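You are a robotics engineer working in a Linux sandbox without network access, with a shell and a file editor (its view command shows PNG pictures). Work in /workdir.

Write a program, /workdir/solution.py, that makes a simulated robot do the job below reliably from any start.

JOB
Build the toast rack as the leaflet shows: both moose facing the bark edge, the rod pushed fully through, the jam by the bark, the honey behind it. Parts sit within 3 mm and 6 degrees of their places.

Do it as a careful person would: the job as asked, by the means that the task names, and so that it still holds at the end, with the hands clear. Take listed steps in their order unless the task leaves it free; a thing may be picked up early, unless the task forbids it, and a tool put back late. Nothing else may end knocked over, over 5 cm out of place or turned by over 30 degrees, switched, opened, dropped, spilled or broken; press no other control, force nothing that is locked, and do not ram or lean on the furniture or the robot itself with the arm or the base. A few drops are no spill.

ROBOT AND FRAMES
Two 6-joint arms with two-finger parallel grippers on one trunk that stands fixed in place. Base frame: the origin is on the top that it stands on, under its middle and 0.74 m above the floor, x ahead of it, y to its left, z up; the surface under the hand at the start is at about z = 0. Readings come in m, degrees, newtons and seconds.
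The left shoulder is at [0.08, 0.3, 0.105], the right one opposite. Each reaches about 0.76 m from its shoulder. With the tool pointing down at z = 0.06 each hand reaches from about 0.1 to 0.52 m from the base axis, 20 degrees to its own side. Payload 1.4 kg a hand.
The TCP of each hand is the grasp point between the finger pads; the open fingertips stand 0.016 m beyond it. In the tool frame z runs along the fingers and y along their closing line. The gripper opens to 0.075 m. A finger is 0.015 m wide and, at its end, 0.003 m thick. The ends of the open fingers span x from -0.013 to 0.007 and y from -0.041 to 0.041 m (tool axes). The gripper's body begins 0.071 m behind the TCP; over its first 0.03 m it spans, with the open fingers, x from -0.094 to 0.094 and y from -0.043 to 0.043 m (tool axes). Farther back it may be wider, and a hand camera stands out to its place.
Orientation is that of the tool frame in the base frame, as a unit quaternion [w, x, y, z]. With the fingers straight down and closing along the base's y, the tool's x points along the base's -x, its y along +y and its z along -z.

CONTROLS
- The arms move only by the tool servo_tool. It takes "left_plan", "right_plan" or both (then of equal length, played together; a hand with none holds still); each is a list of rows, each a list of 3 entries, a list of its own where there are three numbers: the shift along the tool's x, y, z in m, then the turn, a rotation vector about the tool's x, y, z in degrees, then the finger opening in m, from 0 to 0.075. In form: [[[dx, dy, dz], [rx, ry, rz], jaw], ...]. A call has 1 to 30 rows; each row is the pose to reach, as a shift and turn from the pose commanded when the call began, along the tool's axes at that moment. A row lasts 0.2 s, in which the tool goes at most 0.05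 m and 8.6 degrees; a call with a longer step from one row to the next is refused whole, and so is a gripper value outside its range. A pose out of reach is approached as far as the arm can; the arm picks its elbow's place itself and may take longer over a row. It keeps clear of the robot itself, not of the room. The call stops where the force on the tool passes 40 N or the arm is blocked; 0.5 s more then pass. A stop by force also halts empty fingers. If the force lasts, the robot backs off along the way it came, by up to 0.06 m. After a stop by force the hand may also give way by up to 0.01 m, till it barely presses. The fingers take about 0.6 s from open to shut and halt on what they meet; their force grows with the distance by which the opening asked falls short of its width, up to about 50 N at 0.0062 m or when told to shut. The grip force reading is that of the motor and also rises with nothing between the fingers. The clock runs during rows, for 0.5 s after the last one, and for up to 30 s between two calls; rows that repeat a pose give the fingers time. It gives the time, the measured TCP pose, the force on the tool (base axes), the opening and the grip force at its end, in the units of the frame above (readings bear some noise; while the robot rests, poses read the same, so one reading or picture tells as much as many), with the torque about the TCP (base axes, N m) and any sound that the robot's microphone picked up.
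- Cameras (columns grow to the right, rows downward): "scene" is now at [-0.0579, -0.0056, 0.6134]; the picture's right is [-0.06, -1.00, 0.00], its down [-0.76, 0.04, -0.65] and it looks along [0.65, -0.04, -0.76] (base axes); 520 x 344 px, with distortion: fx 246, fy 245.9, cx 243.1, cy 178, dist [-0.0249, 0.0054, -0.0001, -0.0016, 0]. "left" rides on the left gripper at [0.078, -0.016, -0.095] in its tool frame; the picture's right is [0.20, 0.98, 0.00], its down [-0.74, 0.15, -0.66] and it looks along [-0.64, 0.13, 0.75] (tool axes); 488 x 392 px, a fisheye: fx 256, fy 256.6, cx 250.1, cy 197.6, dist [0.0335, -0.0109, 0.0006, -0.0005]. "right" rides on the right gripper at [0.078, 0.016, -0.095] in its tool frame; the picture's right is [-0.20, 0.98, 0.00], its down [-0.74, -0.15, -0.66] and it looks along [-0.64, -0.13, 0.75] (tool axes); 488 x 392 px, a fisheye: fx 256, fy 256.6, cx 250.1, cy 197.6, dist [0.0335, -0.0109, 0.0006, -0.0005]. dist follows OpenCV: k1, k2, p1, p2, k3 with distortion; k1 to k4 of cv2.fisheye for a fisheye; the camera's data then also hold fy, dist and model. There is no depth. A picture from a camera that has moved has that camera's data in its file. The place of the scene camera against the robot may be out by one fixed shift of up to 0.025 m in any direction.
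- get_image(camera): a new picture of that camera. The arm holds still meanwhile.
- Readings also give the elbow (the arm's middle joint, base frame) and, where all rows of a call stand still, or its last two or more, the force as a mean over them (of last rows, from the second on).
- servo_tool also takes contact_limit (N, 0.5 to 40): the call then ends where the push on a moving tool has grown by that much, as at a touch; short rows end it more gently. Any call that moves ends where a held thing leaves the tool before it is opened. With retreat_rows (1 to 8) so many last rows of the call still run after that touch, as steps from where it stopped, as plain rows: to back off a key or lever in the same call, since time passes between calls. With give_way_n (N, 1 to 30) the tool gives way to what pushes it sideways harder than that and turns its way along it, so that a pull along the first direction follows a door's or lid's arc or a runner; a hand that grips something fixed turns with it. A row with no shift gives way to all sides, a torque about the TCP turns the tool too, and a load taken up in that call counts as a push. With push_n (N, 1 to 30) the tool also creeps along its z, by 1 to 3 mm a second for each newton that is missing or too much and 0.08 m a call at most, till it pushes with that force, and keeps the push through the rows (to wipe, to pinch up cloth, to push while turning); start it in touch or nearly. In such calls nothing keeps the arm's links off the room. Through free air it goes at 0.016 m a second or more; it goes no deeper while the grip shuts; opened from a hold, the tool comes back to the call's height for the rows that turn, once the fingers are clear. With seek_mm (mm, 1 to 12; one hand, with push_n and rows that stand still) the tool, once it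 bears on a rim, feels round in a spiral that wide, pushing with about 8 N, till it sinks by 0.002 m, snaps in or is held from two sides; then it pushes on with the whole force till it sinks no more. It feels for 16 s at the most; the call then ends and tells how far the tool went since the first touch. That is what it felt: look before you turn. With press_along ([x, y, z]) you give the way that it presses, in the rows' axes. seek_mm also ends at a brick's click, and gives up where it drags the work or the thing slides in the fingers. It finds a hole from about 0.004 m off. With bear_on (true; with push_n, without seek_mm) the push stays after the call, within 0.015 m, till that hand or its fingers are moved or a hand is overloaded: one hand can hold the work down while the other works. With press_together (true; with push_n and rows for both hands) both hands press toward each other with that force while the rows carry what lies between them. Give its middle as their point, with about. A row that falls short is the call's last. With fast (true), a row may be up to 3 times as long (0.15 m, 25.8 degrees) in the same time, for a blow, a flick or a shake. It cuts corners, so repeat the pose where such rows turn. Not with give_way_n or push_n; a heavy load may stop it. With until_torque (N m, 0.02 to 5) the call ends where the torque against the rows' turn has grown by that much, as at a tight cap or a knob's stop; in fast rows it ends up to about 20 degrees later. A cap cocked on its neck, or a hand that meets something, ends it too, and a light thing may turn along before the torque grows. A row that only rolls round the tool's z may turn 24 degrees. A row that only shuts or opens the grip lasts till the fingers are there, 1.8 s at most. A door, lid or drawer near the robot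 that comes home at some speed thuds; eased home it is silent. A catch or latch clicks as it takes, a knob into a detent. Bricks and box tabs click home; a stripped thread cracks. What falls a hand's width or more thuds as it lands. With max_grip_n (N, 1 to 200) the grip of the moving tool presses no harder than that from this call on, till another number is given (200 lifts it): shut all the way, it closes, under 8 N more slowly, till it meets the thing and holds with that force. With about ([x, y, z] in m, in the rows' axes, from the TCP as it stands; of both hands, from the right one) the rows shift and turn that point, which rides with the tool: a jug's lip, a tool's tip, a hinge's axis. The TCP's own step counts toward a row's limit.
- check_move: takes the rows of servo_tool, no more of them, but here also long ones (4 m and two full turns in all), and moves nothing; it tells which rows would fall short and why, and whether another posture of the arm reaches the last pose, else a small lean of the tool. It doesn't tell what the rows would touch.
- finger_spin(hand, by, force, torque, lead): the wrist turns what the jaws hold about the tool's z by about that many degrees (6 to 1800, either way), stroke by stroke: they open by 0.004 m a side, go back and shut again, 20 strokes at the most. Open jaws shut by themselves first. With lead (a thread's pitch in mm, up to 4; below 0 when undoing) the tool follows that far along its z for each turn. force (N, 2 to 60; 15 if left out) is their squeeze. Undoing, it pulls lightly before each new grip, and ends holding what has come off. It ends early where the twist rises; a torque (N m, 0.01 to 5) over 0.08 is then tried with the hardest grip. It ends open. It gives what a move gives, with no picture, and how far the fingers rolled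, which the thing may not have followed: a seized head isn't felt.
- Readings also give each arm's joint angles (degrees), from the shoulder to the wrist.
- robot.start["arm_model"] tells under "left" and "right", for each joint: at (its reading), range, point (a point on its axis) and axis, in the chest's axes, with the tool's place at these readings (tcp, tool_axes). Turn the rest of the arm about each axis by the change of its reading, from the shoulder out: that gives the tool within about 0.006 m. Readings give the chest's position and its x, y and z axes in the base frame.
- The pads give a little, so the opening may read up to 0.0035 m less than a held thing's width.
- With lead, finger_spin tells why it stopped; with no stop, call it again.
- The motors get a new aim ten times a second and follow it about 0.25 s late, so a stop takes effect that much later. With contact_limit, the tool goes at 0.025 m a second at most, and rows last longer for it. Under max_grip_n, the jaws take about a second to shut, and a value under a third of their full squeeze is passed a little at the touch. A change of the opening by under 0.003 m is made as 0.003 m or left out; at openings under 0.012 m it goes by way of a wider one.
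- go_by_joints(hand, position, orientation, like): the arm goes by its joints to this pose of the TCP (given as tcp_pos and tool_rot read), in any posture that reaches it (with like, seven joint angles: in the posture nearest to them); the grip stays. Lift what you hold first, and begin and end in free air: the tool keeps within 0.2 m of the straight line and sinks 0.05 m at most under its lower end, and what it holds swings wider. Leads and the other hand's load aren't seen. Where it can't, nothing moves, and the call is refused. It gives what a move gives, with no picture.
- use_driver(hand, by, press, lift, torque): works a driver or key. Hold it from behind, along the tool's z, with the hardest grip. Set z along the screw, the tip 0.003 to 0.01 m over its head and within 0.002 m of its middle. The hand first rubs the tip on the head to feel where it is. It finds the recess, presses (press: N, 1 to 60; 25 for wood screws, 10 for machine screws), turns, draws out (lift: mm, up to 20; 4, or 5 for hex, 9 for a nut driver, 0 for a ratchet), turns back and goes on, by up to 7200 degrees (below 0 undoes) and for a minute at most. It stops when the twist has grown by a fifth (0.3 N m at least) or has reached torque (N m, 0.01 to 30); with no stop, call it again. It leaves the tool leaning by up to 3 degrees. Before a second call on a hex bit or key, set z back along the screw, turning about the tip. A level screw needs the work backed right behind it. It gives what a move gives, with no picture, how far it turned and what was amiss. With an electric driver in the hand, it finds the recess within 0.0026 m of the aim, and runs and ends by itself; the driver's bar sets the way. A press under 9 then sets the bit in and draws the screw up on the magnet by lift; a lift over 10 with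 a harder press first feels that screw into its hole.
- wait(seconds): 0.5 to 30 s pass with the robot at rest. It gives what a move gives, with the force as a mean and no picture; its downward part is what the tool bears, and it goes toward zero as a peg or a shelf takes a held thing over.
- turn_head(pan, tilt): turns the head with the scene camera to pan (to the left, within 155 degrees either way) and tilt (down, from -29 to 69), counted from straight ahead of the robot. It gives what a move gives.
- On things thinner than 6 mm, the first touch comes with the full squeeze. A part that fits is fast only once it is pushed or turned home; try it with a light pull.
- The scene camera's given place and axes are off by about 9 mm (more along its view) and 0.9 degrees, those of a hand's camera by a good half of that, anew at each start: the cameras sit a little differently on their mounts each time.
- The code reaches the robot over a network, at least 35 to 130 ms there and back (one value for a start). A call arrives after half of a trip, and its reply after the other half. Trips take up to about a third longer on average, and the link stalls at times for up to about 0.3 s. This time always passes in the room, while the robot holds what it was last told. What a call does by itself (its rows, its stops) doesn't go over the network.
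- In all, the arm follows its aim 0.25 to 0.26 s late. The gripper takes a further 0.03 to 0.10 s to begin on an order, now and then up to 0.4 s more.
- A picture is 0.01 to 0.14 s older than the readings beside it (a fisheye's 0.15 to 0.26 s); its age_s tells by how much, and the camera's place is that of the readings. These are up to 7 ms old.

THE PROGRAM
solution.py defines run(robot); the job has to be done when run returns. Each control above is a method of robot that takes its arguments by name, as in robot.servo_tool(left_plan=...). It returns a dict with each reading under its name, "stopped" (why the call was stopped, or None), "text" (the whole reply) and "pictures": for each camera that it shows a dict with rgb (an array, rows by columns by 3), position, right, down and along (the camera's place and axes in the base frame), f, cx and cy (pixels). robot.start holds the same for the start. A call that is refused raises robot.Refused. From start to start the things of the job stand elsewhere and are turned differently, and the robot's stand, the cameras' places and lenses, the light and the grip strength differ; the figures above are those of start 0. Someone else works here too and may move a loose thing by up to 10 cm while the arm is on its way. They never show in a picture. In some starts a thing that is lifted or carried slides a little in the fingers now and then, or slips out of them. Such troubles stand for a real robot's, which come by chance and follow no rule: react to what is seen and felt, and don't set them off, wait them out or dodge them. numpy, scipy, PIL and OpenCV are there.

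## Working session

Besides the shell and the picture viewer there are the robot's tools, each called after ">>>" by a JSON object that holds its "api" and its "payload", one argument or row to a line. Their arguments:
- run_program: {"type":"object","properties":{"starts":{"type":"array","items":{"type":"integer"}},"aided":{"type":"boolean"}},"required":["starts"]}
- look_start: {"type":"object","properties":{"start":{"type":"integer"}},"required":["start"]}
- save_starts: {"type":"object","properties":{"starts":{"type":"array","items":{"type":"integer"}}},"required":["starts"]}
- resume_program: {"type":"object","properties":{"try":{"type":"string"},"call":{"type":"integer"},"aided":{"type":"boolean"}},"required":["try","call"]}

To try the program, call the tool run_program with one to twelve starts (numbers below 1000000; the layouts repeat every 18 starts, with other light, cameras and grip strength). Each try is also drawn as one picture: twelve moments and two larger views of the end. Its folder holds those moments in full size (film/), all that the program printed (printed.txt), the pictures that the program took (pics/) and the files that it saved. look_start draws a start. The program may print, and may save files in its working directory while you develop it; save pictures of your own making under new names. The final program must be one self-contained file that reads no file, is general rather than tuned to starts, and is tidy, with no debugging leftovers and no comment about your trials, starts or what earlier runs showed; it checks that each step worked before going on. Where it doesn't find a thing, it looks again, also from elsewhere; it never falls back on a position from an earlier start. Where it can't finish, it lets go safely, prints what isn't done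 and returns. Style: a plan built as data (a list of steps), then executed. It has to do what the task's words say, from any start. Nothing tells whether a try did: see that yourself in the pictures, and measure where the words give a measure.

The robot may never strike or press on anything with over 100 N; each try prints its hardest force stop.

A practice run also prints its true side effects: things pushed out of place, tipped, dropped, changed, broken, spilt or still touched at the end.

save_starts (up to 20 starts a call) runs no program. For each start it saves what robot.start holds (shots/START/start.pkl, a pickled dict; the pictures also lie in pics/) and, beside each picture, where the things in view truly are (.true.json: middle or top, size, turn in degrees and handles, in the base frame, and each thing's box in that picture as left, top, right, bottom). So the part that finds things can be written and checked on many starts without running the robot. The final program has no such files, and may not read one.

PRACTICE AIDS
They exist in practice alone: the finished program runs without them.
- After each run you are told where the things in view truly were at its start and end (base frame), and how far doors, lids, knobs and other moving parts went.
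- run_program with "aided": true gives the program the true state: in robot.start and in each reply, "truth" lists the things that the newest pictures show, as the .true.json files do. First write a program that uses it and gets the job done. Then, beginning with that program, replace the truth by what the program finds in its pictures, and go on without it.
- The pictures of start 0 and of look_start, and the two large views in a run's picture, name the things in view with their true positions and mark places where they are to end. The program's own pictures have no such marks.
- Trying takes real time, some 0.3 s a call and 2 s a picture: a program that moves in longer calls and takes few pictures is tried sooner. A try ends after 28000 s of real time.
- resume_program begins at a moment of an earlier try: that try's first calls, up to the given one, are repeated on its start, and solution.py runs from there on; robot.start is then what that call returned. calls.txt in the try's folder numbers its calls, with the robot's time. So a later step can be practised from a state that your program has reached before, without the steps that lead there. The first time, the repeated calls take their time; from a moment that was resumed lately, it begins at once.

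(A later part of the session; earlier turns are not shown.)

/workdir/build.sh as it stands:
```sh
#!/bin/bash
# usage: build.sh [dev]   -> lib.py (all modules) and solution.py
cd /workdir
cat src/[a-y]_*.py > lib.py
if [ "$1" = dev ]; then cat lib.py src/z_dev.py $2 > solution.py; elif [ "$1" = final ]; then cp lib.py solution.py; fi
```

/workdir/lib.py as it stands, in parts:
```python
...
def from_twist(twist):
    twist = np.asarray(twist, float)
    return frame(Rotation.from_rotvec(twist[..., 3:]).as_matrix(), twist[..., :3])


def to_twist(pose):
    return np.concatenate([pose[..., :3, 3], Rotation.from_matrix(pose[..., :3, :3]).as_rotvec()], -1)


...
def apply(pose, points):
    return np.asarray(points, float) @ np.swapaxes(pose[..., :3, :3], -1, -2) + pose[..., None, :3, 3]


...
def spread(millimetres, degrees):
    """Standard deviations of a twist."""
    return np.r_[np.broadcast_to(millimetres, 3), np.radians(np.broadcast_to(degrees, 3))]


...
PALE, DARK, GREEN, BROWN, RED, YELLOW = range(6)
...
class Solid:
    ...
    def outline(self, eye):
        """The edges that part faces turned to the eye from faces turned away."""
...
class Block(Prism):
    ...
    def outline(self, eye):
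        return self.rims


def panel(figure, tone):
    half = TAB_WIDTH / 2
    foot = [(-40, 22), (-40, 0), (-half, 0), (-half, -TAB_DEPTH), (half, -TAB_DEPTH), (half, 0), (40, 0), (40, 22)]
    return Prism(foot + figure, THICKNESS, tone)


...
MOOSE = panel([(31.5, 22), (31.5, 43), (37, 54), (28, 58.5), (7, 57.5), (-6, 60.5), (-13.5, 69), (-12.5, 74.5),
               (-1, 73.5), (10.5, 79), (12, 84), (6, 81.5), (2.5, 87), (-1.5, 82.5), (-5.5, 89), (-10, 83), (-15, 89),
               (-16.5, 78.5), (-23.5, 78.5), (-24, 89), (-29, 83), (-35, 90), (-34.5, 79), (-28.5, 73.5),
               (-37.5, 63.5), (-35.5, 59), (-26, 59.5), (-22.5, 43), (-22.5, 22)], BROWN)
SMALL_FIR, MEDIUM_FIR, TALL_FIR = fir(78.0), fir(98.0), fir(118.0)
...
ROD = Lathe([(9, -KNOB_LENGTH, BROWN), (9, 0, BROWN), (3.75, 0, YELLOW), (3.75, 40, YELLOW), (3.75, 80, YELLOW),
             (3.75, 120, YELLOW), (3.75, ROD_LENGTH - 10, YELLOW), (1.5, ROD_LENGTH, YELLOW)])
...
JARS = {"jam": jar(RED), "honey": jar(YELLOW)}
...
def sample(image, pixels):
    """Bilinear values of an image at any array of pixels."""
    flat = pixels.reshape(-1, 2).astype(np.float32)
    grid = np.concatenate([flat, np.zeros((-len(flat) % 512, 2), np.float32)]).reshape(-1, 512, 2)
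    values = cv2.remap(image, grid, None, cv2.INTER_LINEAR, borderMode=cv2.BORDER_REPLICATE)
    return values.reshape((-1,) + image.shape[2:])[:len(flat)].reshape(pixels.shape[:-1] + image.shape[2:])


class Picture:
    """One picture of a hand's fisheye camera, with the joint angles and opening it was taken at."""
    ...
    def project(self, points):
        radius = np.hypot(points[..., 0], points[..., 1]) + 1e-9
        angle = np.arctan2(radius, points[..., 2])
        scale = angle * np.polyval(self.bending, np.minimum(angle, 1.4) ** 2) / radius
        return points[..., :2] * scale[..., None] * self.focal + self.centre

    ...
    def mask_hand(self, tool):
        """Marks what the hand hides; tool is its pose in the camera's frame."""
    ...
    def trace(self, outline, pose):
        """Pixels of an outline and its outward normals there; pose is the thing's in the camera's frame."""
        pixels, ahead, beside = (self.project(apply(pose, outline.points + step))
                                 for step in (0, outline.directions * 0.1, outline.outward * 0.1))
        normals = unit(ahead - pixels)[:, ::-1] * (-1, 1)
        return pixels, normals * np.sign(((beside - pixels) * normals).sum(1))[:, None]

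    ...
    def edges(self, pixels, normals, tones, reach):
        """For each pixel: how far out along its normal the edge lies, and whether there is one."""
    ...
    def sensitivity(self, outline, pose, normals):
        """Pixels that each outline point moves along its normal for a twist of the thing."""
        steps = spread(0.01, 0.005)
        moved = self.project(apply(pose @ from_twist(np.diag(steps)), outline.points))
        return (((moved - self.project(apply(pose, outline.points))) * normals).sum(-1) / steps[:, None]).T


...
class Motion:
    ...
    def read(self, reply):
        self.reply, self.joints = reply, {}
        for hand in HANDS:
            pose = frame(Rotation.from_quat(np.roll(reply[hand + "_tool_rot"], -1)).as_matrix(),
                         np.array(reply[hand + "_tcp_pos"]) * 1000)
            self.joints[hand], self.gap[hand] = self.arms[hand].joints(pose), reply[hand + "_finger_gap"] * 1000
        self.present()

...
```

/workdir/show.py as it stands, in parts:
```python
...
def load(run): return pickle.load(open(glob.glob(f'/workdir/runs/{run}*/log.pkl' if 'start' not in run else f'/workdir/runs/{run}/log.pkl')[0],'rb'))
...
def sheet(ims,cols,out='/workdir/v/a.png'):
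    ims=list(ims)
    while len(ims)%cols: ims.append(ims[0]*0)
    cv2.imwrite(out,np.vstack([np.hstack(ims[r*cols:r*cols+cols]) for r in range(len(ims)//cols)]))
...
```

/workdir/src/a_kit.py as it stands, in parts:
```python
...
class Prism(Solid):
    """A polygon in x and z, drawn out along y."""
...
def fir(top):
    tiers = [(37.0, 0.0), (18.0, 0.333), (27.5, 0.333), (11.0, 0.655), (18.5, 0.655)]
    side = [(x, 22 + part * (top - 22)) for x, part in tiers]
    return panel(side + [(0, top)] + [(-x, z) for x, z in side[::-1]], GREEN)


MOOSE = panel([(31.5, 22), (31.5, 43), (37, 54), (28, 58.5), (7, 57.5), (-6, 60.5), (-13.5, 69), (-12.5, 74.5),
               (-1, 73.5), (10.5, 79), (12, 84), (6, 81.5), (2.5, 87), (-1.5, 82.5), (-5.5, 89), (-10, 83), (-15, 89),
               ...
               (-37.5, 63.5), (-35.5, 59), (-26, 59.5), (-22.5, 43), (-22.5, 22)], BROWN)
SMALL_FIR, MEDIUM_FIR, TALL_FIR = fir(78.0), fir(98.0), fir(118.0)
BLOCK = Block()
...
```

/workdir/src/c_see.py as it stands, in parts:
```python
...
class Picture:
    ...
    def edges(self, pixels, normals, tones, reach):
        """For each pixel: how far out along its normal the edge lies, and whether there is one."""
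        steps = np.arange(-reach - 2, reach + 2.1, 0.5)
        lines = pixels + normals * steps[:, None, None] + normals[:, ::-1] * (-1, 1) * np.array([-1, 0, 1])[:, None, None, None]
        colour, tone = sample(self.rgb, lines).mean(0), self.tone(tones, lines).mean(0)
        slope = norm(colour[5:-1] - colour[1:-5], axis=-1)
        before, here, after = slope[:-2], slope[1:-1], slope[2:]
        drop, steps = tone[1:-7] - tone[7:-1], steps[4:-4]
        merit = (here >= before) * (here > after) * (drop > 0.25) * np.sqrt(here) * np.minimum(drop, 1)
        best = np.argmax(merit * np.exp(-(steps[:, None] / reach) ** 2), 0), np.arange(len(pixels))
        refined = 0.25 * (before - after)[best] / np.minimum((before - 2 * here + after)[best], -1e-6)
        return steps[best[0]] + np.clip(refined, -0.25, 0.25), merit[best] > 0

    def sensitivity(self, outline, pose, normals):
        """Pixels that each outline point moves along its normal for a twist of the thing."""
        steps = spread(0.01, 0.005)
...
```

```bash
cd /workdir; cat show.py fake.py feas.py; ls runs shots start0 start0/pics; ls runs/009_start1 | head; cat shots/0/pics/*scene*.true.json | head -c 5000
```

```text
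"""show.py RUN [list A B] | [pics n1 n2 ..] """
import sys,pickle,numpy as np,cv2,glob
np.set_printoptions(precision=1,suppress=True,linewidth=220)
def load(run): return pickle.load(open(glob.glob(f'/workdir/runs/{run}*/log.pkl' if 'start' not in run else f'/workdir/runs/{run}/log.pkl')[0],'rb'))
def listing(D,a=0,b=10**9,only=None):
    for e in D['ev']:
        if a<=e['n']<=b:
            if e['kind']=='note': print(e['n'],'#',e['text'])
            elif only!='notes' and not (only=='bad' and e['ok']): f=e['fit']; print(e['n'],f"p{e['pic']}",e['hand'][0],e['name'],'ok' if e['ok'] else 'NO',f[2],f"{f[3]:.2f} m{e['maha']:.0f}",f[0]*[1,1,1,57.3,57.3,57.3])
def image(D,n,s=1.5,crop=None,marks=True):
    p=list(D['log'][n][2]['pictures'].values())[0]; im=(255*(p['rgb'][:,:,::-1]/255.)**0.7).astype(np.uint8); im=cv2.resize(im,None,fx=s,fy=s,interpolation=cv2.INTER_CUBIC)
    last={}
    for e in D['ev']:
        if e['kind']=='fit' and e['pic']==n and 'px' in e: last[e['name']]=e
    for e in last.values() if marks else []:
        for x,x0,o,f in zip(e['px'],e['px0'],e['off'],e['found']):
            c=((0,255,0) if e['ok'] else (0,255,255)) if f and abs(o)<.9 else (0,0,255)
            cv2.circle(im,tuple(np.round((x+.5)*s-.5).astype(int).tolist()),1 if s>2 else 0,c,-1 if s>2 else 2)
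    im=np.ascontiguousarray(im[::-1,::-1])
    if crop: im=np.ascontiguousarray(im[int(crop[1]*s):int(crop[3]*s),int(crop[0]*s):int(crop[2]*s)])
    cv2.putText(im,str(n),(5,22),0,0.7,(0,255,255),2); return im
def sheet(ims,cols,out='/workdir/v/a.png'):
    ims=list(ims)
    while len(ims)%cols: ims.append(ims[0]*0)
    cv2.imwrite(out,np.vstack([np.hstack(ims[r*cols:r*cols+cols]) for r in range(len(ims)//cols)]))
def allpics(D,a=0,b=10**9): return [i for i,e in enumerate(D['log']) if e[0]=='get_image' and a<=i<=b]
if __name__=='__main__':
    D=load(sys.argv[1]); m=sys.argv[2]; a=[int(x) for x in sys.argv[3:]]
    if m in('list','notes','bad'): listing(D,*a,only=m)
    elif m=='range': ids=allpics(D,*a); c=3 if len(ids)<=6 else 4 if len(ids)<=12 else 5; sheet([image(D,n,{3:1.2,4:.9,5:.75}[c]) for n in ids],c)
    elif m=='pics': c=min(len(a),2 if len(a)<=4 else 3); sheet([image(D,n,{1:2.5,2:1.7,3:1.2}[c]) for n in a],c)
def state(D):
    S=D['state']; print({k:(tuple(np.round(v[:3,3]).astype(int).tolist()),round(float(np.degrees(np.arctan2(v[1,0],v[0,0]))),1)) for k,v in S['poses'].items() if 'b' in k or k in('jam','honey')})
    with np.printoptions(precision=2): print(np.hstack([S['errors']['left'],S['errors']['right']])); print({h:v*[1,1,1,57.3,57.3,57.3] for h,v in S['mounts'].items()})
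"""kinematic stand-in for planning tests"""
import pickle,sys,time,numpy as np, lib
from lib import *
from feas import truth
np.set_printoptions(precision=1,suppress=True,linewidth=200)
class Fake:
    class Refused(Exception): pass
    def __init__(s,n):
        s.start=pickle.load(open(f'shots/{n}/start.pkl','rb')); s.r=dict(s.start); s.rows=0; s.calls=0; s.pics=0
        s.P={h:frame(Rotation.from_quat(np.roll(s.r[h+'_tool_rot'],-1)).as_matrix(),np.array(s.r[h+'_tcp_pos'])*1000) for h in HANDS}
        s.K={h:inv(s.P[h])@camera_pose(s.start['pictures'][h]) for h in HANDS}; s.width=lambda h:0.006
    def servo_tool(s,**k):
        s.calls+=1
        for h in HANDS:
            rows=k.get(h+'_plan')
            if rows:
                assert len(rows)<=30; M=[np.eye(4)]+[from_twist(np.r_[np.array(r[0])*1000,np.radians(r[1])]) for r in rows]
                d=to_twist(inv(np.array(M[:-1]))@np.array(M[1:])); assert norm(d[:,:3],axis=1).max()<50 and np.degrees(norm(d[:,3:],axis=1)).max()<8.6,d
                s.P[h]=s.P[h]@M[-1]; s.r[h+'_tcp_pos']=s.P[h][:3,3]/1000; s.r[h+'_tool_rot']=np.roll(Rotation.from_matrix(s.P[h][:3,:3]).as_quat(),1); s.r[h+'_finger_gap']=max(rows[-1][2],s.width(h)); s.rows+=len(rows)
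        return dict(s.r)
    def wait(s,seconds): s.calls+=1; return dict(s.r)
    def get_image(s,camera):
        s.pics+=1; C=s.P[camera]@s.K[camera]; return {'pictures':{camera:dict(s.start['pictures'][camera],position=C[:3,3]/1000,right=C[:3,0],down=C[:3,1],along=C[:3,2])}}
def furnish(j,n,jars=True):
    T={t['name']:t for t in truth(n)}; b=j.belief; sg=spread(.1,.1)
    P=lambda n,z:shift(*np.array(T[n]['centre'][:2])*1000,z)@turn('z',T[n]['yaw']+90)
    b.put('block',None,P('slotted maple block',34),sg,BLOCK)
    for name,t in (('moose board','moose parts board'),('fir board','fir parts board')):
        b.put(name,None,P(t,0),sg,BOARD)
        for part,(shape,local) in PACKING[name].items(): b.put(part,name,local,sg,shape)
    for name in JARS if jars else ():
        t=T.get(f'mini {name} jar')
        if t: b.put(name,None,shift(*np.array(t['centre'])*1000)@turn('z',t['yaw']+90)@turn('x',t['tilt']),sg,JARS[name])
    return T
from lib import *
import pickle,json
np.set_printoptions(precision=0,suppress=True,linewidth=200)
def truth(s):
    out={}
    import glob
    for f in glob.glob(f'shots/{s}/pics/*.true.json'):
        for t in json.load(open(f))['things']: out[(t['name'],tuple(t['centre']))]=t
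    return list(out.values())
if __name__=='__main__':
  for s in range(18):
    st=pickle.load(open(f'shots/{s}/start.pkl','rb')); T={t['name']:t for t in truth(s)}
    P=lambda n,z:shift(*np.array(T[n]['centre'][:2])*1000,z)@turn('z',T[n]['yaw']+90)
    try: B=P('slotted maple block',34); bo={'moose board':P('moose parts board',0),'fir board':P('fir parts board',0)}
    except KeyError as e: print(s,'missing',e); continue
    arms={h:Arm(st,h) for h in HANDS}; line=f"{s:2d} B{B[:2,3]} leaf{T['leaflet']['centre'][0] if 'leaflet' in T else 0:.3f} "
    for b,n,k,z in [('moose board','first moose',0,48),('moose board','second moose',0,48),('moose board','first moose',6,48),('moose board','second moose',6,48),('fir board','first small fir',1,60),('fir board','second small fir',5,60),('fir board','first medium fir',2,78),('fir board','second medium fir',4,78),('moose board','tall fir',3,98)]:
        best=(-99,)
        tl=np.arange(-20,71,5.); G=shift(z=z)@turn('y',-tl)@DOWN
        for h in HANDS:
            for flip in ([0] if 'moose' in n else [0,180]):
                S=bo[b]@PACKING[b][n][1]@turn('z',flip); D=B@SLOTS[k]
                lee=np.min([arms[h].leeway(arms[h].joints(M)) for M in (S@G,shift(z=30)@S@G,S@G@shift(z=-35),D@G,shift(z=30)@D@G,D@G@shift(z=-30))],0)
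                i=np.argmax(np.minimum(lee,10)-np.abs(tl-20)*.01)
                if min(lee[i],10)-abs(tl[i]-20)*.01>best[0]: best=(min(lee[i],10)-abs(tl[i]-20)*.01,h[0],tl[i],flip,lee[i])
        line+=f"| {best[1]}{best[2]:3.0f}{'f' if best[3] else ' '}{best[4]:3.0f} "
    print(line)
runs:
002_start2
003_start0
004_start0
004_start4
005_start0
006_start0
006_start2
007_start0
007_start2
008_start1
008_start16
009_start1
009_start16

shots:
0
1
10
11
12
13
14
15
16
17
2
3
4
5
6
7
8
9

start0:
pics

start0/pics:
000_left.json
000_left.png
000_right.json
000_right.png
000_scene.json
000_scene.png
calls.txt
film
film.png
log.pkl
pics
printed.txt
solution.py
{"time_s": 0.0, "things": [{"name": "slotted maple block", "centre": [0.34, -0.002, 0.017], "size": [0.265, 0.122, 0.034], "yaw": -85.0, "tilt": 0, "foot_top_z": [0.0, 0.034], "box": [186, 181, 287, 236]}, {"name": "moose end panel", "centre": [0.346, 0.351, 0.065], "size": [0.08, 0.006, 0.104], "yaw": -87.0, "tilt": 0, "foot_top_z": [0.013, 0.116], "box": [77, 193, 122, 215]}, {"name": "small fir divider", "centre": [0.34, -0.219, 0.058], "size": [0.08, 0.006, 0.092], "yaw": -86.0, "tilt": 0, "foot_top_z": [0.013, 0.104], "box": [297, 182, 327, 202]}, {"name": "medium fir divider", "centre": [0.425, -0.214, 0.068], "size": [0.08, 0.006, 0.112], "yaw": -86.0, "tilt": 0, "foot_top_z": [0.013, 0.124], "box": [290, 153, 317, 179]}, {"name": "tall fir divider", "centre": [0.437, 0.24, 0.078], "size": [0.08, 0.006, 0.132], "yaw": -87.0, "tilt": 0, "foot_top_z": [0.013, 0.144], "box": [136, 156, 166, 186]}, {"name": "medium fir divider", "centre": [0.432, -0.33, 0.068], "size": [0.08, 0.006, 0.112], "yaw": -86.0, "tilt": 0, "foot_top_z": [0.013, 0.124], "box": [326, 148, 354, 174]}, {"name": "small fir divider", "centre": [0.347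, -0.335, 0.058], "size": [0.08, 0.006, 0.092], "yaw": -86.0, "tilt": 0, "foot_top_z": [0.013, 0.104], "box": [337, 176, 366, 197]}, {"name": "moose end panel", "centre": [0.352, 0.236, 0.065], "size": [0.08, 0.006, 0.104], "yaw": -87.0, "tilt": 0, "foot_top_z": [0.013, 0.116], "box": [124, 188, 164, 210]}, {"name": "brass tie rod", "centre": [0.244, -0.284, 0.027], "size": [0.194, 0.019, 0.019], "yaw": -86.0, "tilt": 11, "foot_top_z": [0.016, 0.038], "box": [308, 219, 382, 234]}, {"name": "mini jam jar", "centre": [0.177, 0.186, 0.025], "size": [0.043, 0.043, 0.049], "yaw": -101.0, "tilt": 0, "foot_top_z": [0.0, 0.049], "box": [146, 257, 170, 281]}, {"name": "mini honey jar", "centre": [0.299, 0.381, 0.035], "size": [0.043, 0.043, 0.049], "yaw": -130.0, "tilt": 0, "foot_top_z": [0.01, 0.059], "box": [77, 215, 102, 239]}, {"name": "moose parts board", "centre": [0.344, 0.293, 0.013], "size": [0.23, 0.25, 0.026], "yaw": -87.0, "tilt": 0, "foot_top_z": [0.0, 0.026], "box": [77, 177, 174, 264]}, {"name": "fir parts board", "centre": [0.339, -0.278, 0.014], "size": [0.23, 0.25, 0.028], "yaw": -86.0, "tilt": 0, "foot_top_z": [0.0, 0.028], "box": [281, 167, 388, 250]}, {"name": "leaflet", "centre": [0.597, 0.001, 0.133], "size": [0.42, 0.193, 0.265], "yaw": -91.0, "tilt": 0, "foot_top_z": [0.0, 0.265], "box": [150, 64, 297, 171]}, {"name": "cracker pack", "centre": [0.28, -0.637, 0.011], "size": [0.105, 0.055, 0.022], "yaw": -88.0, "tilt": 0, "foot_top_z": [0.0, 0.022], "box": [443, 197, 489, 222]}, {"name": "marshmallow pack", "centre": [0.18, -0.653, 0.012], "size": [0.075, 0.052, 0.024], "yaw": -94.0, "tilt": 0, "foot_top_z": [0.0, 0.024], "box": [469, 230, 517, 253]}]}
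```

View /workdir/start0/pics/000_scene.png

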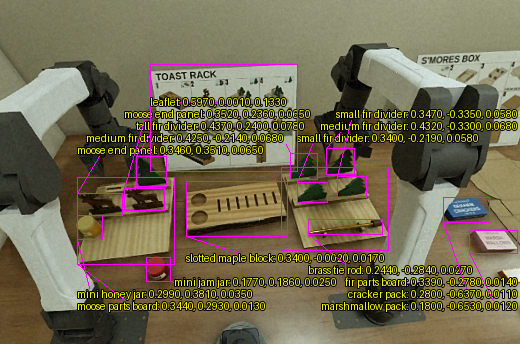

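```bash
cd /workdir; python show.py 009_start1 notes; python show.py 009_start16 notes; ls v | head -50; cat runs/009_start1/printed.txt
```

```text
77 # jam [204.2 424.2  33.5] [  0.1   0.5 100. ]
86 # honey [417.3 430.7  26.8] [24.7 -5.9 96.7]
86 # close first moose
98 # close tall fir
110 # close jam
122 # close honey
134 # close first small fir
147 # close second medium fir
159 # close rod
169 # STOP None ['right hand out of reach, approached as far as the arm can']
76 # jam [289.6 369.8  32.7] [  2.5  -0.7 100. ]
85 # honey [164.2 196.6  24.4] [99.5 -9.3 -2.7]
85 # close first moose
97 # close tall fir
109 # close jam
121 # close honey
133 # close first small fir
146 # close second medium fir
158 # close rod
a.png
b.png
left.png
m0.png
m1.png
mleft.png
mright.png
right.png
77 jam [204.2 424.2  33.5] [  0.1   0.5 100. ]
86 honey [417.3 430.7  26.8] [24.7 -5.9 96.7]
cpu 16 calls 173
```

```bash
cd /workdir; python show.py 009_start1 range 86 122
```

```text
(no output)
```

View /workdir/v/a.png

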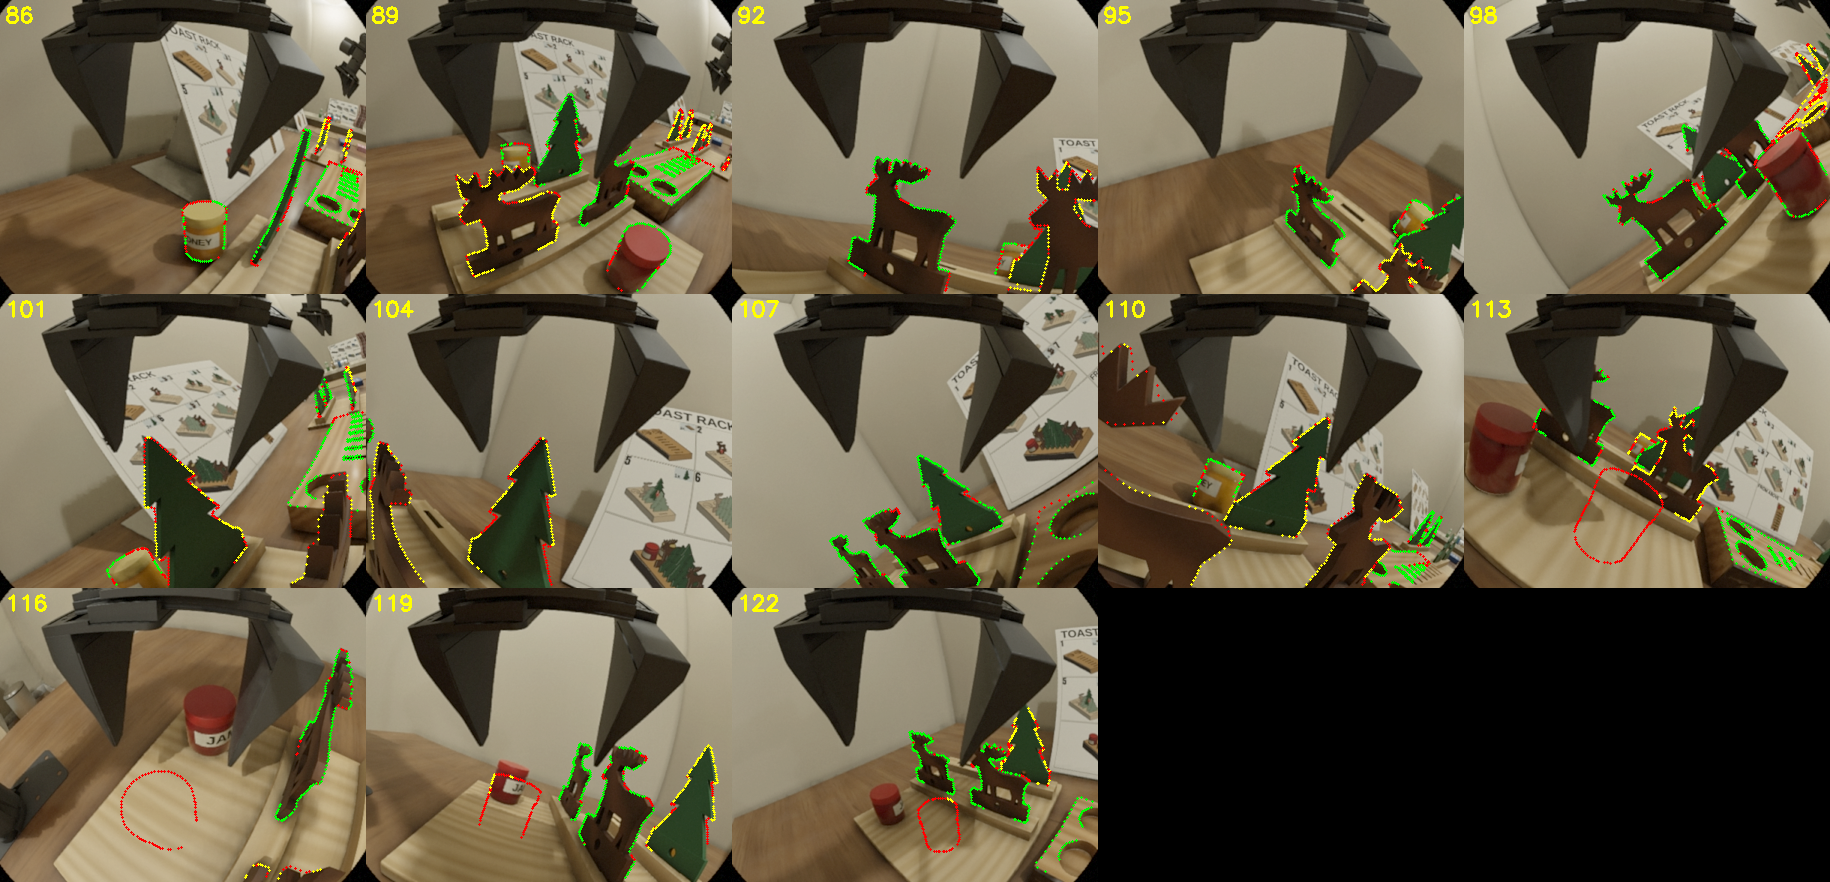

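```bash
cd /workdir; ./build.sh; cat > rect.py <<'EOF'
"""rectify panel views onto the near face"""
from lib import *
from show import *
def picture(D,e): return Picture(list(D['log'][e['pic']][2]['pictures'].values())[0],e['hand'],e['joints'],e['gap'])
def shape_of(n): return MOOSE if 'moose' in n else TALL_FIR if 'tall' in n else MEDIUM_FIR if 'medium' in n else SMALL_FIR if 'small' in n else ROD if n=='rod' else JARS.get(n)
if __name__=='__main__':
    key=sys.argv[1]; c=[]
    for run in ['009_start1','009_start16']:
        D=load(run)
        for e in D['ev']:
            if e['kind']=='fit' and key in e['name'] and 'board' not in e['name'] and e['fit'][3]>0.5 and e['fit'][2]>80:
                eye=inv(e['pose'])[:3,3]-(0,0,40); d=norm(eye); face=abs(eye[1])/d
                c.append((face**2/d,run,e,D))
    c.sort(key=lambda t:-t[0]); ims=[]
    for _,run,e,D in c[:6]:
        p=picture(D,e); eye=inv(e['pose'])[:3,3]; s=5
        xs=np.arange(-50,50,1/s); zs=np.arange(124,-20,-1/s); X,Z=np.meshgrid(xs,zs)
        im=sample(p.rgb,p.project(apply(e['pose'],np.stack([X,X*0+3*np.sign(eye[1]),Z],-1))))
        im=np.ascontiguousarray((255*(np.clip(im[:,:,::-1],0,255)/255)**.5).astype(np.uint8))
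        poly=shape_of(e['name']).polygon
        cv2.polylines(im,[np.round(np.c_[(poly[:,0]+50)*s,(124-poly[:,1])*s]).astype(np.int32)],True,(0,255,255),1)
        cv2.putText(im,f"{run[-3:]} {e['pic']} {np.round(eye).astype(int)}",(5,20),0,.5,(0,0,255),1); ims.append(im)
    sheet(ims[:4],4)
EOF
python rect.py tall; cp v/a.png v/b.png; python rect.py moose
```

```text
(no output)
```

View /workdir/v/b.png

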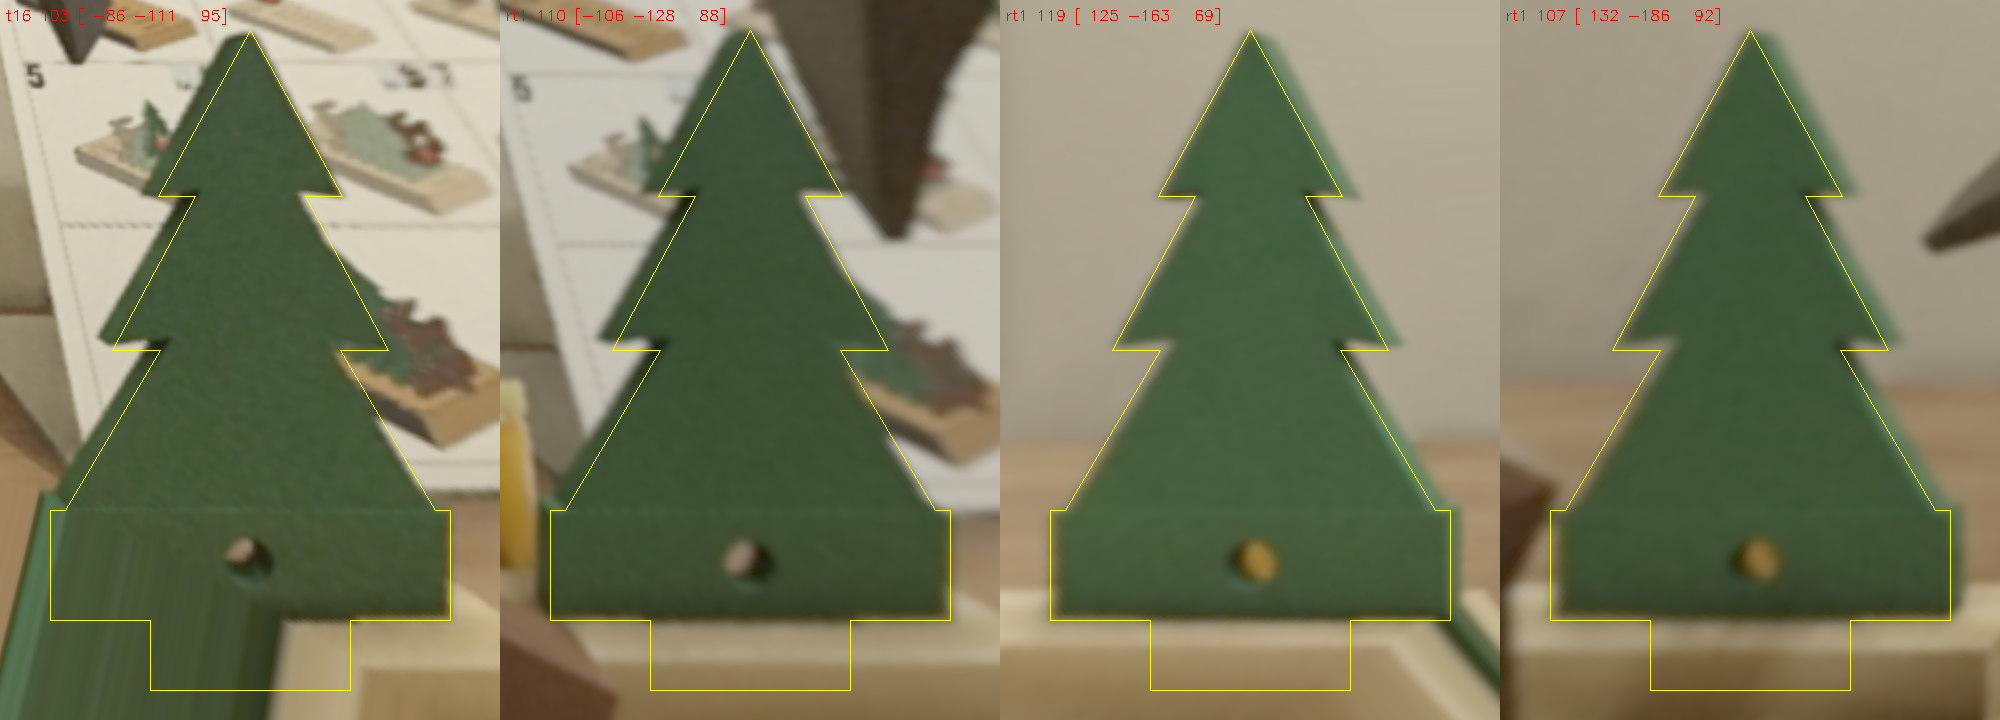

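View /workdir/v/a.png

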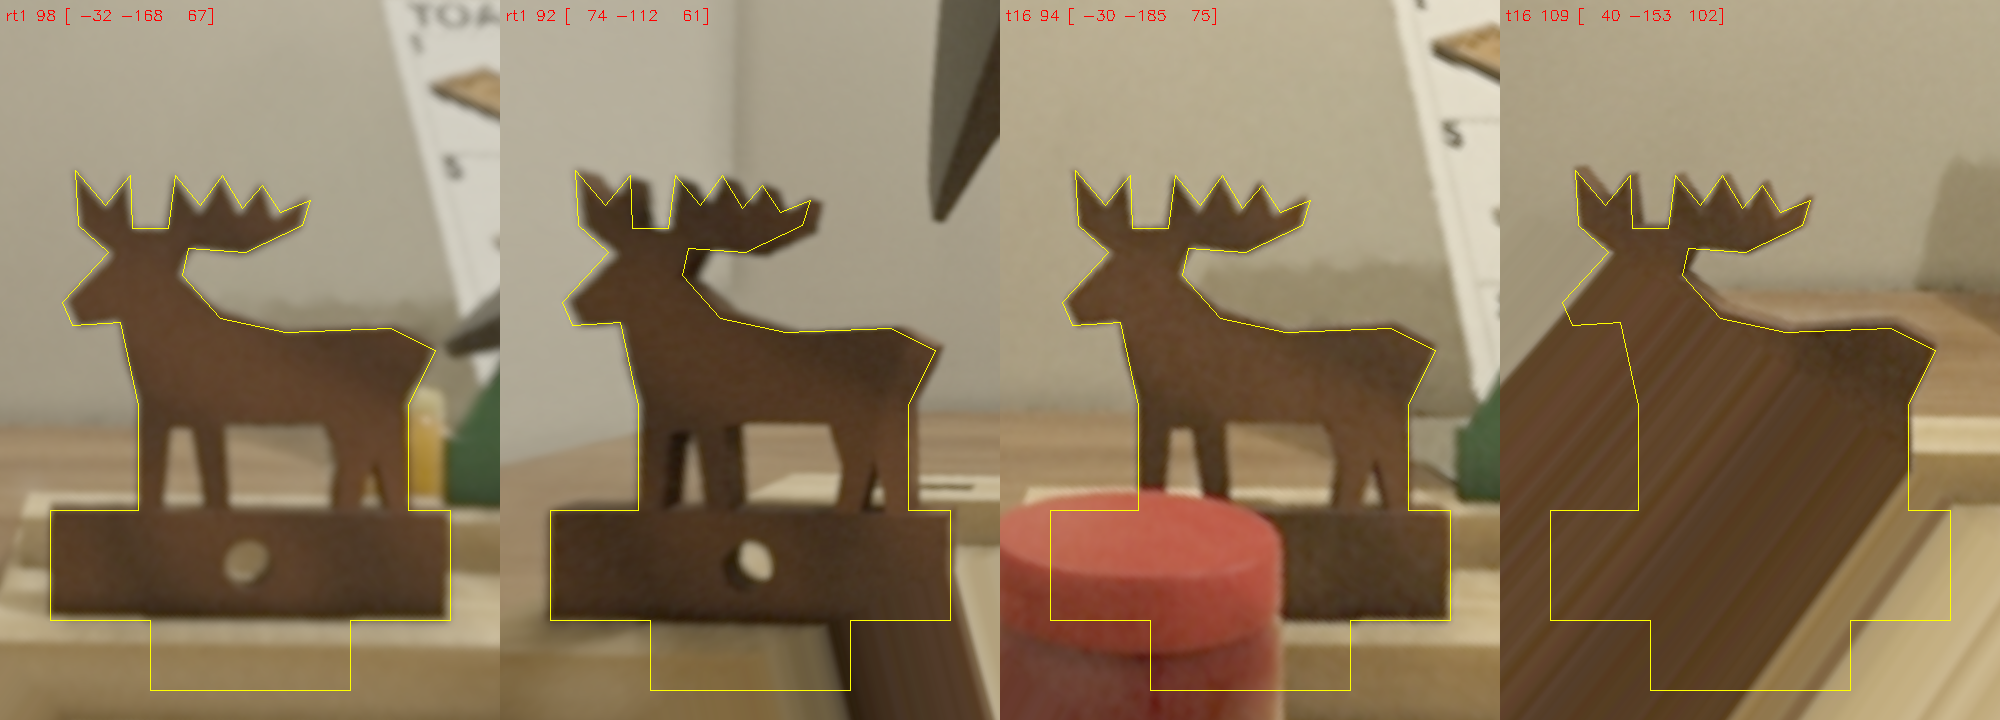

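```bash
cd /workdir; cat > shapefit.py <<'EOF'
from rect import *
import lib
from scipy.linalg import block_diag
def views(key,runs=('009_start1','009_start16'),mins=0.5):
    out=[]
    for run in runs:
        D=load(run); seen=set()
        for e in D['ev'][::-1]:
            if e['kind']=='fit' and key in e['name'] and 'board' not in e['name'] and e['fit'][3]>mins and e['fit'][2]>50 and (e['pic'],e['name']) not in seen and norm(e['pose'][:3,3])<300:
                seen.add((e['pic'],e['name'])); p=picture(D,e); cam=e['poses'][e['hand']+' camera']; p.mask_hand(inv(cam)@e['poses'][e['hand']])
                # keep only what was visible then
                m=np.zeros_like(p.clear)
                for x in e['px']: cv2.circle(m,tuple(np.round(x).astype(int).tolist()),4,1,-1)
                p.clear=p.clear*m; out.append([p,e['pose'].copy(),e['pose'].copy()])
    return out
def nearest_shift(s0,s1,o):
    return s0.distance_exact(o.points)-s1.distance_exact(o.points)
def adjust(V,make,x,prior,iters=6,fixbias=None):
    x=np.array(x,float); x0=x.copy(); bias=0.0 if fixbias is None else fixbias
    for it in range(iters):
        s=make(x); poly=s.polygon; n=len(x); H=np.diag(np.r_[1/np.array(prior,float)**2*np.ones(n),1 if fixbias is None else 1e9]); g=np.r_[-(x-x0)/np.array(prior,float)**2,0]; keep=[]; allr=[]
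        dpoly=[(make(x+np.eye(n)[k]*.01).polygon-poly)/.01 for k in range(n)]; A,B=poly,np.roll(poly,-1,0)
        for v in V:
            p,pose,pose0=v; o=p.outline(s,pose)
            if len(o.points)<30: keep.append(None); continue
            px,nm=p.trace(o,pose); J=p.sensitivity(o,pose,nm); off,found=p.edges(px,nm,o.tones,3.0 if it<2 else 2.0); r=off-bias
            P=o.points[:,[0,2]]; t=np.clip(((P[:,None]-A)*(B-A)).sum(-1)/((B-A)**2).sum(-1),0,1); k=norm(P[:,None]-(A+t[...,None]*(B-A)),axis=-1).argmin(1); t=t[np.arange(len(P)),k][:,None]
            Js=np.stack([((d[k]*(1-t)+np.roll(d,-1,0)[k]*t)*J[:,[0,2]]).sum(1) for d in dpoly]+[np.ones(len(P))],1)
            w=found/(1+(r/(1.0 if it<2 else .5))**2)/.35**2/3; pr=np.diag(spread(3,2)**-2); Hp=J.T@(J*w[:,None])+pr; C=J.T@(Js*w[:,None]); gp=J.T@(w*r)-pr@to_twist(inv(pose0)@pose)
            H+=Js.T@(Js*w[:,None])-C.T@inv(Hp)@C; g+=Js.T@(w*r)-C.T@inv(Hp)@gp; keep.append((Hp,C,gp)); allr+=list(np.where(found,np.abs(r),9))
        d=np.linalg.solve(H,g); x+=d[:-1]; bias+=d[-1]
        for v,k in zip(V,keep):
            if k: v[1]=v[1]@from_twist(np.linalg.solve(k[0],k[2]-k[1]@d))
        allr=np.array(allr)
    print('views',len(V),'share',(allr<.9).mean().round(2),'med',np.median(allr).round(2),'bias',round(bias,2)); return x,np.sqrt(np.diag(inv(H)))
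if __name__=='__main__':
    np.set_printoptions(precision=2)
    for key,top in (('tall',118),('medium',98),('small',78)):
        def make(x):
            side=[(x[0],22)]+[tuple(c) for c in x[1:9].reshape(4,2)]; return panel(side+[(0,x[9])]+[(-a,b) for a,b in side[::-1]],GREEN)
        h=top-22; x,sd=adjust(views(key),make,[37,17,22+.35*h,27.5,22+.333*h,11,22+.66*h,18.5,22+.655*h,top],[2]*9+[.5])
        print(key,x,sd); print('   parts',(x[[2,4,6,8]]-22)/h)
    fig=MOOSE.polygon[8:]
    x,sd=adjust(views('moose'),lambda x:panel([tuple(c) for c in x.reshape(-1,2)],BROWN),fig.ravel(),np.r_[1,.01,np.ones(fig.size-4),1,.01])
    print([tuple(np.round(c,1).tolist()) for c in x.reshape(-1,2)])
EOF
time python shapefit.py
```

```text
views 17 share 0.84 med 0.14 bias -0.31
tall [ 36.72  15.19  56.41  28.02  54.25   9.32  86.19  19.18  84.06 119.37] [0.1  0.16 0.26 0.08 0.18 0.14 0.27 0.09 0.23 0.21 0.06]
   parts [0.36 0.34 0.67 0.65]
views 23 share 0.89 med 0.12 bias -0.34
medium [36.63 15.4  49.29 28.12 47.57  9.44 72.98 19.3  71.29 99.26] [0.1  0.19 0.24 0.08 0.15 0.17 0.26 0.08 0.18 0.18 0.05]
   parts [0.36 0.34 0.67 0.65]
views 19 share 0.84 med 0.15 bias -0.29
small [36.57 15.16 42.22 28.15 40.87  9.39 59.56 19.34 58.43 78.77] [0.14 0.3  0.25 0.1  0.14 0.29 0.28 0.11 0.17 0.15 0.06]
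   parts [0.36 0.34 0.67 0.65]
views 54 share 0.93 med 0.14 bias -0.3
[(32.5, 22.0), (31.7, 42.9), (37.4, 55.0), (29.4, 59.3), (7.6, 58.0), (-6.1, 62.2), (-14.3, 68.9), (-11.5, 74.5), (-0.7, 73.2), (10.1, 78.4), (11.5, 85.2), (4.8, 80.3), (2.1, 87.9), (-2.0, 80.4), (-6.0, 89.3), (-10.1, 81.0), (-15.5, 89.3), (-16.7, 78.5), (-23.6, 78.4), (-25.0, 89.3), (-29.0, 82.5), (-35.7, 90.7), (-34.4, 78.7), (-27.6, 73.2), (-37.0, 63.6), (-34.4, 58.4), (-26.6, 59.5), (-22.2, 42.1), (-22.1, 22.0)]
real	0m7.280s
user	0m6.926s
sys	0m0.552s
```

```bash
cd /workdir; cat > gam.py <<'EOF'
from shapefit import *
import rect
np.set_printoptions(precision=2)
for g in (1,1.6,2.2):
  for run in ('009_start1','009_start16'):
    key,top='medium',98
    V=views(key,(run,))
    for v in V:
        raw=v[0]; 
        v[0].rgb=(255*(v[0].rgb/255)**g).astype(np.float32)
    def make(x):
        side=[(x[0],22)]+[tuple(c) for c in x[1:9].reshape(4,2)]; return panel(side+[(0,x[9])]+[(-a,b) for a,b in side[::-1]],GREEN)
    h=top-22; x,sd=adjust(V,make,[37,15.3,22+.36*h,28,22+.34*h,9.5,22+.67*h,19.2,22+.65*h,top+1.2],[2]*9+[.5]); print(g,run,x)
EOF
python gam.py
```

```text
views 12 share 0.91 med 0.12 bias -0.31
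1 009_start1 [36.63 15.43 49.34 28.11 47.61  9.45 73.06 19.29 71.31 99.42]
views 11 share 0.86 med 0.12 bias -0.34
1 009_start16 [36.68 15.26 49.54 28.11 47.7   9.36 73.18 19.26 71.49 99.45]
views 12 share 0.89 med 0.12 bias -0.12
1.6 009_start1 [36.66 15.46 49.38 28.09 47.67  9.53 73.01 19.26 71.37 99.42]
views 11 share 0.8 med 0.12 bias -0.11
1.6 009_start16 [36.76 15.3  49.51 28.12 47.71  9.41 73.16 19.25 71.47 99.5 ]
views 12 share 0.88 med 0.11 bias 0.06
2.2 009_start1 [36.68 15.43 49.38 28.07 47.69  9.49 73.04 19.21 71.39 99.38]
views 11 share 0.76 med 0.13 bias 0.09
2.2 009_start16 [36.82 15.4  49.46 28.11 47.75  9.39 73.2  19.24 71.51 99.47]
```

```bash
cd /workdir; python - <<'EOF'
import re
p='src/c_see.py'; s=open(p).read()
s=s.replace("""        refined = 0.25 * (before - after)[best] / np.minimum((before - 2 * here + after)[best], -1e-6)
        return steps[best[0]] + np.clip(refined, -0.25, 0.25), merit[best] > 0
""","""        refined = 0.25 * (before - after)[best] / np.minimum((before - 2 * here + after)[best], -1e-6)
        inner, outer = ((side[best].mean(-1) + 1) ** 2.2 for side in (colour[1:-7], colour[7:-1]))
        bleed = 0.45 * (outer - inner) / (outer + inner)
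        return steps[best[0]] + np.clip(refined, -0.25, 0.25) + bleed, merit[best] > 0
""")
s=s.replace('''"""For each pixel: how far out along its normal the edge lies, and whether there is one."""''','''"""For each pixel: how far out along its normal the edge lies, less the bleed of its bright side, and whether there is one."""''')
open(p,'w').write(s)
p='src/a_kit.py'; s=open(p).read()
s=s.replace("""    tiers = [(37.0, 0.0), (18.0, 0.333), (27.5, 0.333), (11.0, 0.655), (18.5, 0.655)]
    side = [(x, 22 + part * (top - 22)) for x, part in tiers]
    return panel(side + [(0, top)] + [(-x, z) for x, z in side[::-1]], GREEN)
""","""    tiers = [(36.7, 0.0), (15.3, 0.36), (28.1, 0.338), (9.5, 0.67), (19.2, 0.649), (0.9, 1.0)]
    side = [(x, 22 + part * (top - 22)) for x, part in tiers]
    return panel(side + [(-x, z) for x, z in side[::-1]], GREEN)
""")
a=s.index("MOOSE = panel("); b=s.index("SMALL_FIR, MEDIUM_FIR")
s=s[:a]+"""MOOSE = panel([(32.5, 22), (31.7, 42.9), (37.4, 55), (29.4, 59.3), (7.6, 58), (-6.1, 62.2), (-14.3, 68.9), (-11.5, 74.5),
               (-0.7, 73.2), (10.1, 78.4), (11.5, 85.2), (4.8, 80.3), (2.1, 87.9), (-2, 80.4), (-6, 89.3), (-10.1, 81),
               (-15.5, 89.3), (-16.7, 78.5), (-23.6, 78.4), (-25, 89.3), (-29, 82.5), (-35.7, 90.4), (-34.4, 78.7),
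               (-27.6, 73.2), (-37, 63.6), (-34.4, 58.4), (-26.6, 59.5), (-22.2, 42.1), (-22.1, 22)], BROWN)
"""+s[b:]
open(p,'w').write(s)
EOF
./build.sh; cat > gam.py <<'EOF'
from shapefit import *
np.set_printoptions(precision=2)
for key,sh in (('moose',MOOSE),('tall',TALL_FIR),('small',SMALL_FIR)):
    def make(x): return Prism(sh.polygon,6,list(sh.tones)[0])
    adjust(views(key),make,[0],[1])
# block rims
def rims(x):
    box=np.array([(1,1),(1,-1),(-1,-1),(-1,1)]); ang=-np.arange(36)*np.pi/18; P=[];Dd=[]
    b=BLOCK.rims; pts=b.points.copy(); 
    return b
rows=[];rhs=[]
b=BLOCK.rims
def feats(o):
    P=o.points; inslot=(np.abs(P[:,0]-1)<21)&(P[:,1]<50)&(P[:,1]>-120); k=np.round((42.5-P[:,1])/26); well=(P[:,1]>70)&(P[:,1]<125)&(np.abs(P[:,0]-1)<55); outer=~inslot&~well
    F={}; z=np.zeros((len(P),3)); X=np.array([1,0,0.]);Y=np.array([0,1,0.])
    F['slot halflen']=inslot[:,None]*np.sign(P[:,:1]-1)*X; F['slot halfwid']=inslot[:,None]*np.sign(P[:,1:2]-(42.5-26*k[:,None]))*Y
    F['pitch']=-inslot[:,None]*(k[:,None]-3)*Y
    F['well r']=-well[:,None]*o.outward; F['well y']=well[:,None]*Y; F['jam x']=(well&(P[:,0]<1))[:,None]*X; F['honey x']=(well&(P[:,0]>1))[:,None]*X
    F['far x']=(outer&(P[:,0]>60))[:,None]*X; F['near x']=(outer&(P[:,0]<-58))[:,None]*X; F['+y']=(outer&(P[:,1]>132))[:,None]*Y; F['-y']=(outer&(P[:,1]<-132))[:,None]*Y
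    return F
H=0;g=0;nv=0
for run in ('009_start1','009_start16','007_start0','007_start2'):
    D=load(run)
    for e in D['ev']:
        if e['kind']=='fit' and e['name']=='block' and e['ok'] and e['fit'][2]>150 and norm(e['pose'][:3,3])<300:
            p=picture(D,e); p.mask_hand(inv(e['poses'][e['hand']+' camera'])@e['poses'][e['hand']]); pose=e['pose']; o=p.outline(BLOCK,pose)
            px,nm=p.trace(o,pose); J=p.sensitivity(o,pose,nm); off,found=p.edges(px,nm,o.tones,2.0); F=feats(o); Js=np.stack([(f*J[:,:3]).sum(1) for f in F.values()],1)
            w=found/(1+(off/.7)**2)/.35**2/3; Hp=J.T@(J*w[:,None])+np.diag(spread(3,2)**-2); C=J.T@(Js*w[:,None]); H=H+Js.T@(Js*w[:,None])-C.T@inv(Hp)@C; g=g+Js.T@(w*off)-C.T@inv(Hp)@(J.T@(w*off)); nv+=1
H=H+np.diag([1,1,1e6]+[1]*8); print(nv,dict(zip(F,np.round(np.linalg.solve(H,g),2).tolist())))
EOF
python gam.py; python show.py 009_start16 range 109 175
```

```text
views 54 share 0.93 med 0.14 bias 0.06
views 17 share 0.86 med 0.14 bias -0.02
views 19 share 0.84 med 0.14 bias -0.03Traceback (most recent call last):
  File "/workdir/gam.py", line 27, in <module>
    px,nm=p.trace(o,pose); J=p.sensitivity(o,pose,nm); off,found=p.edges(px,nm,o.tones,2.0); F=feats(o); Js=np.stack([(f*J[:,:3]).sum(1) for f in F.values()],1)
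                                                                                               ~~~~~^^^
  File "/workdir/gam.py", line 17, in feats
    F['pitch']=-inslot[:,None]*(k[:,None]-3)*Y
               ^^^^^^^^^^^^^^^
TypeError: The numpy boolean negative, the `-` operator, is not supported, use the `~` operator or the logical_not function instead.
```

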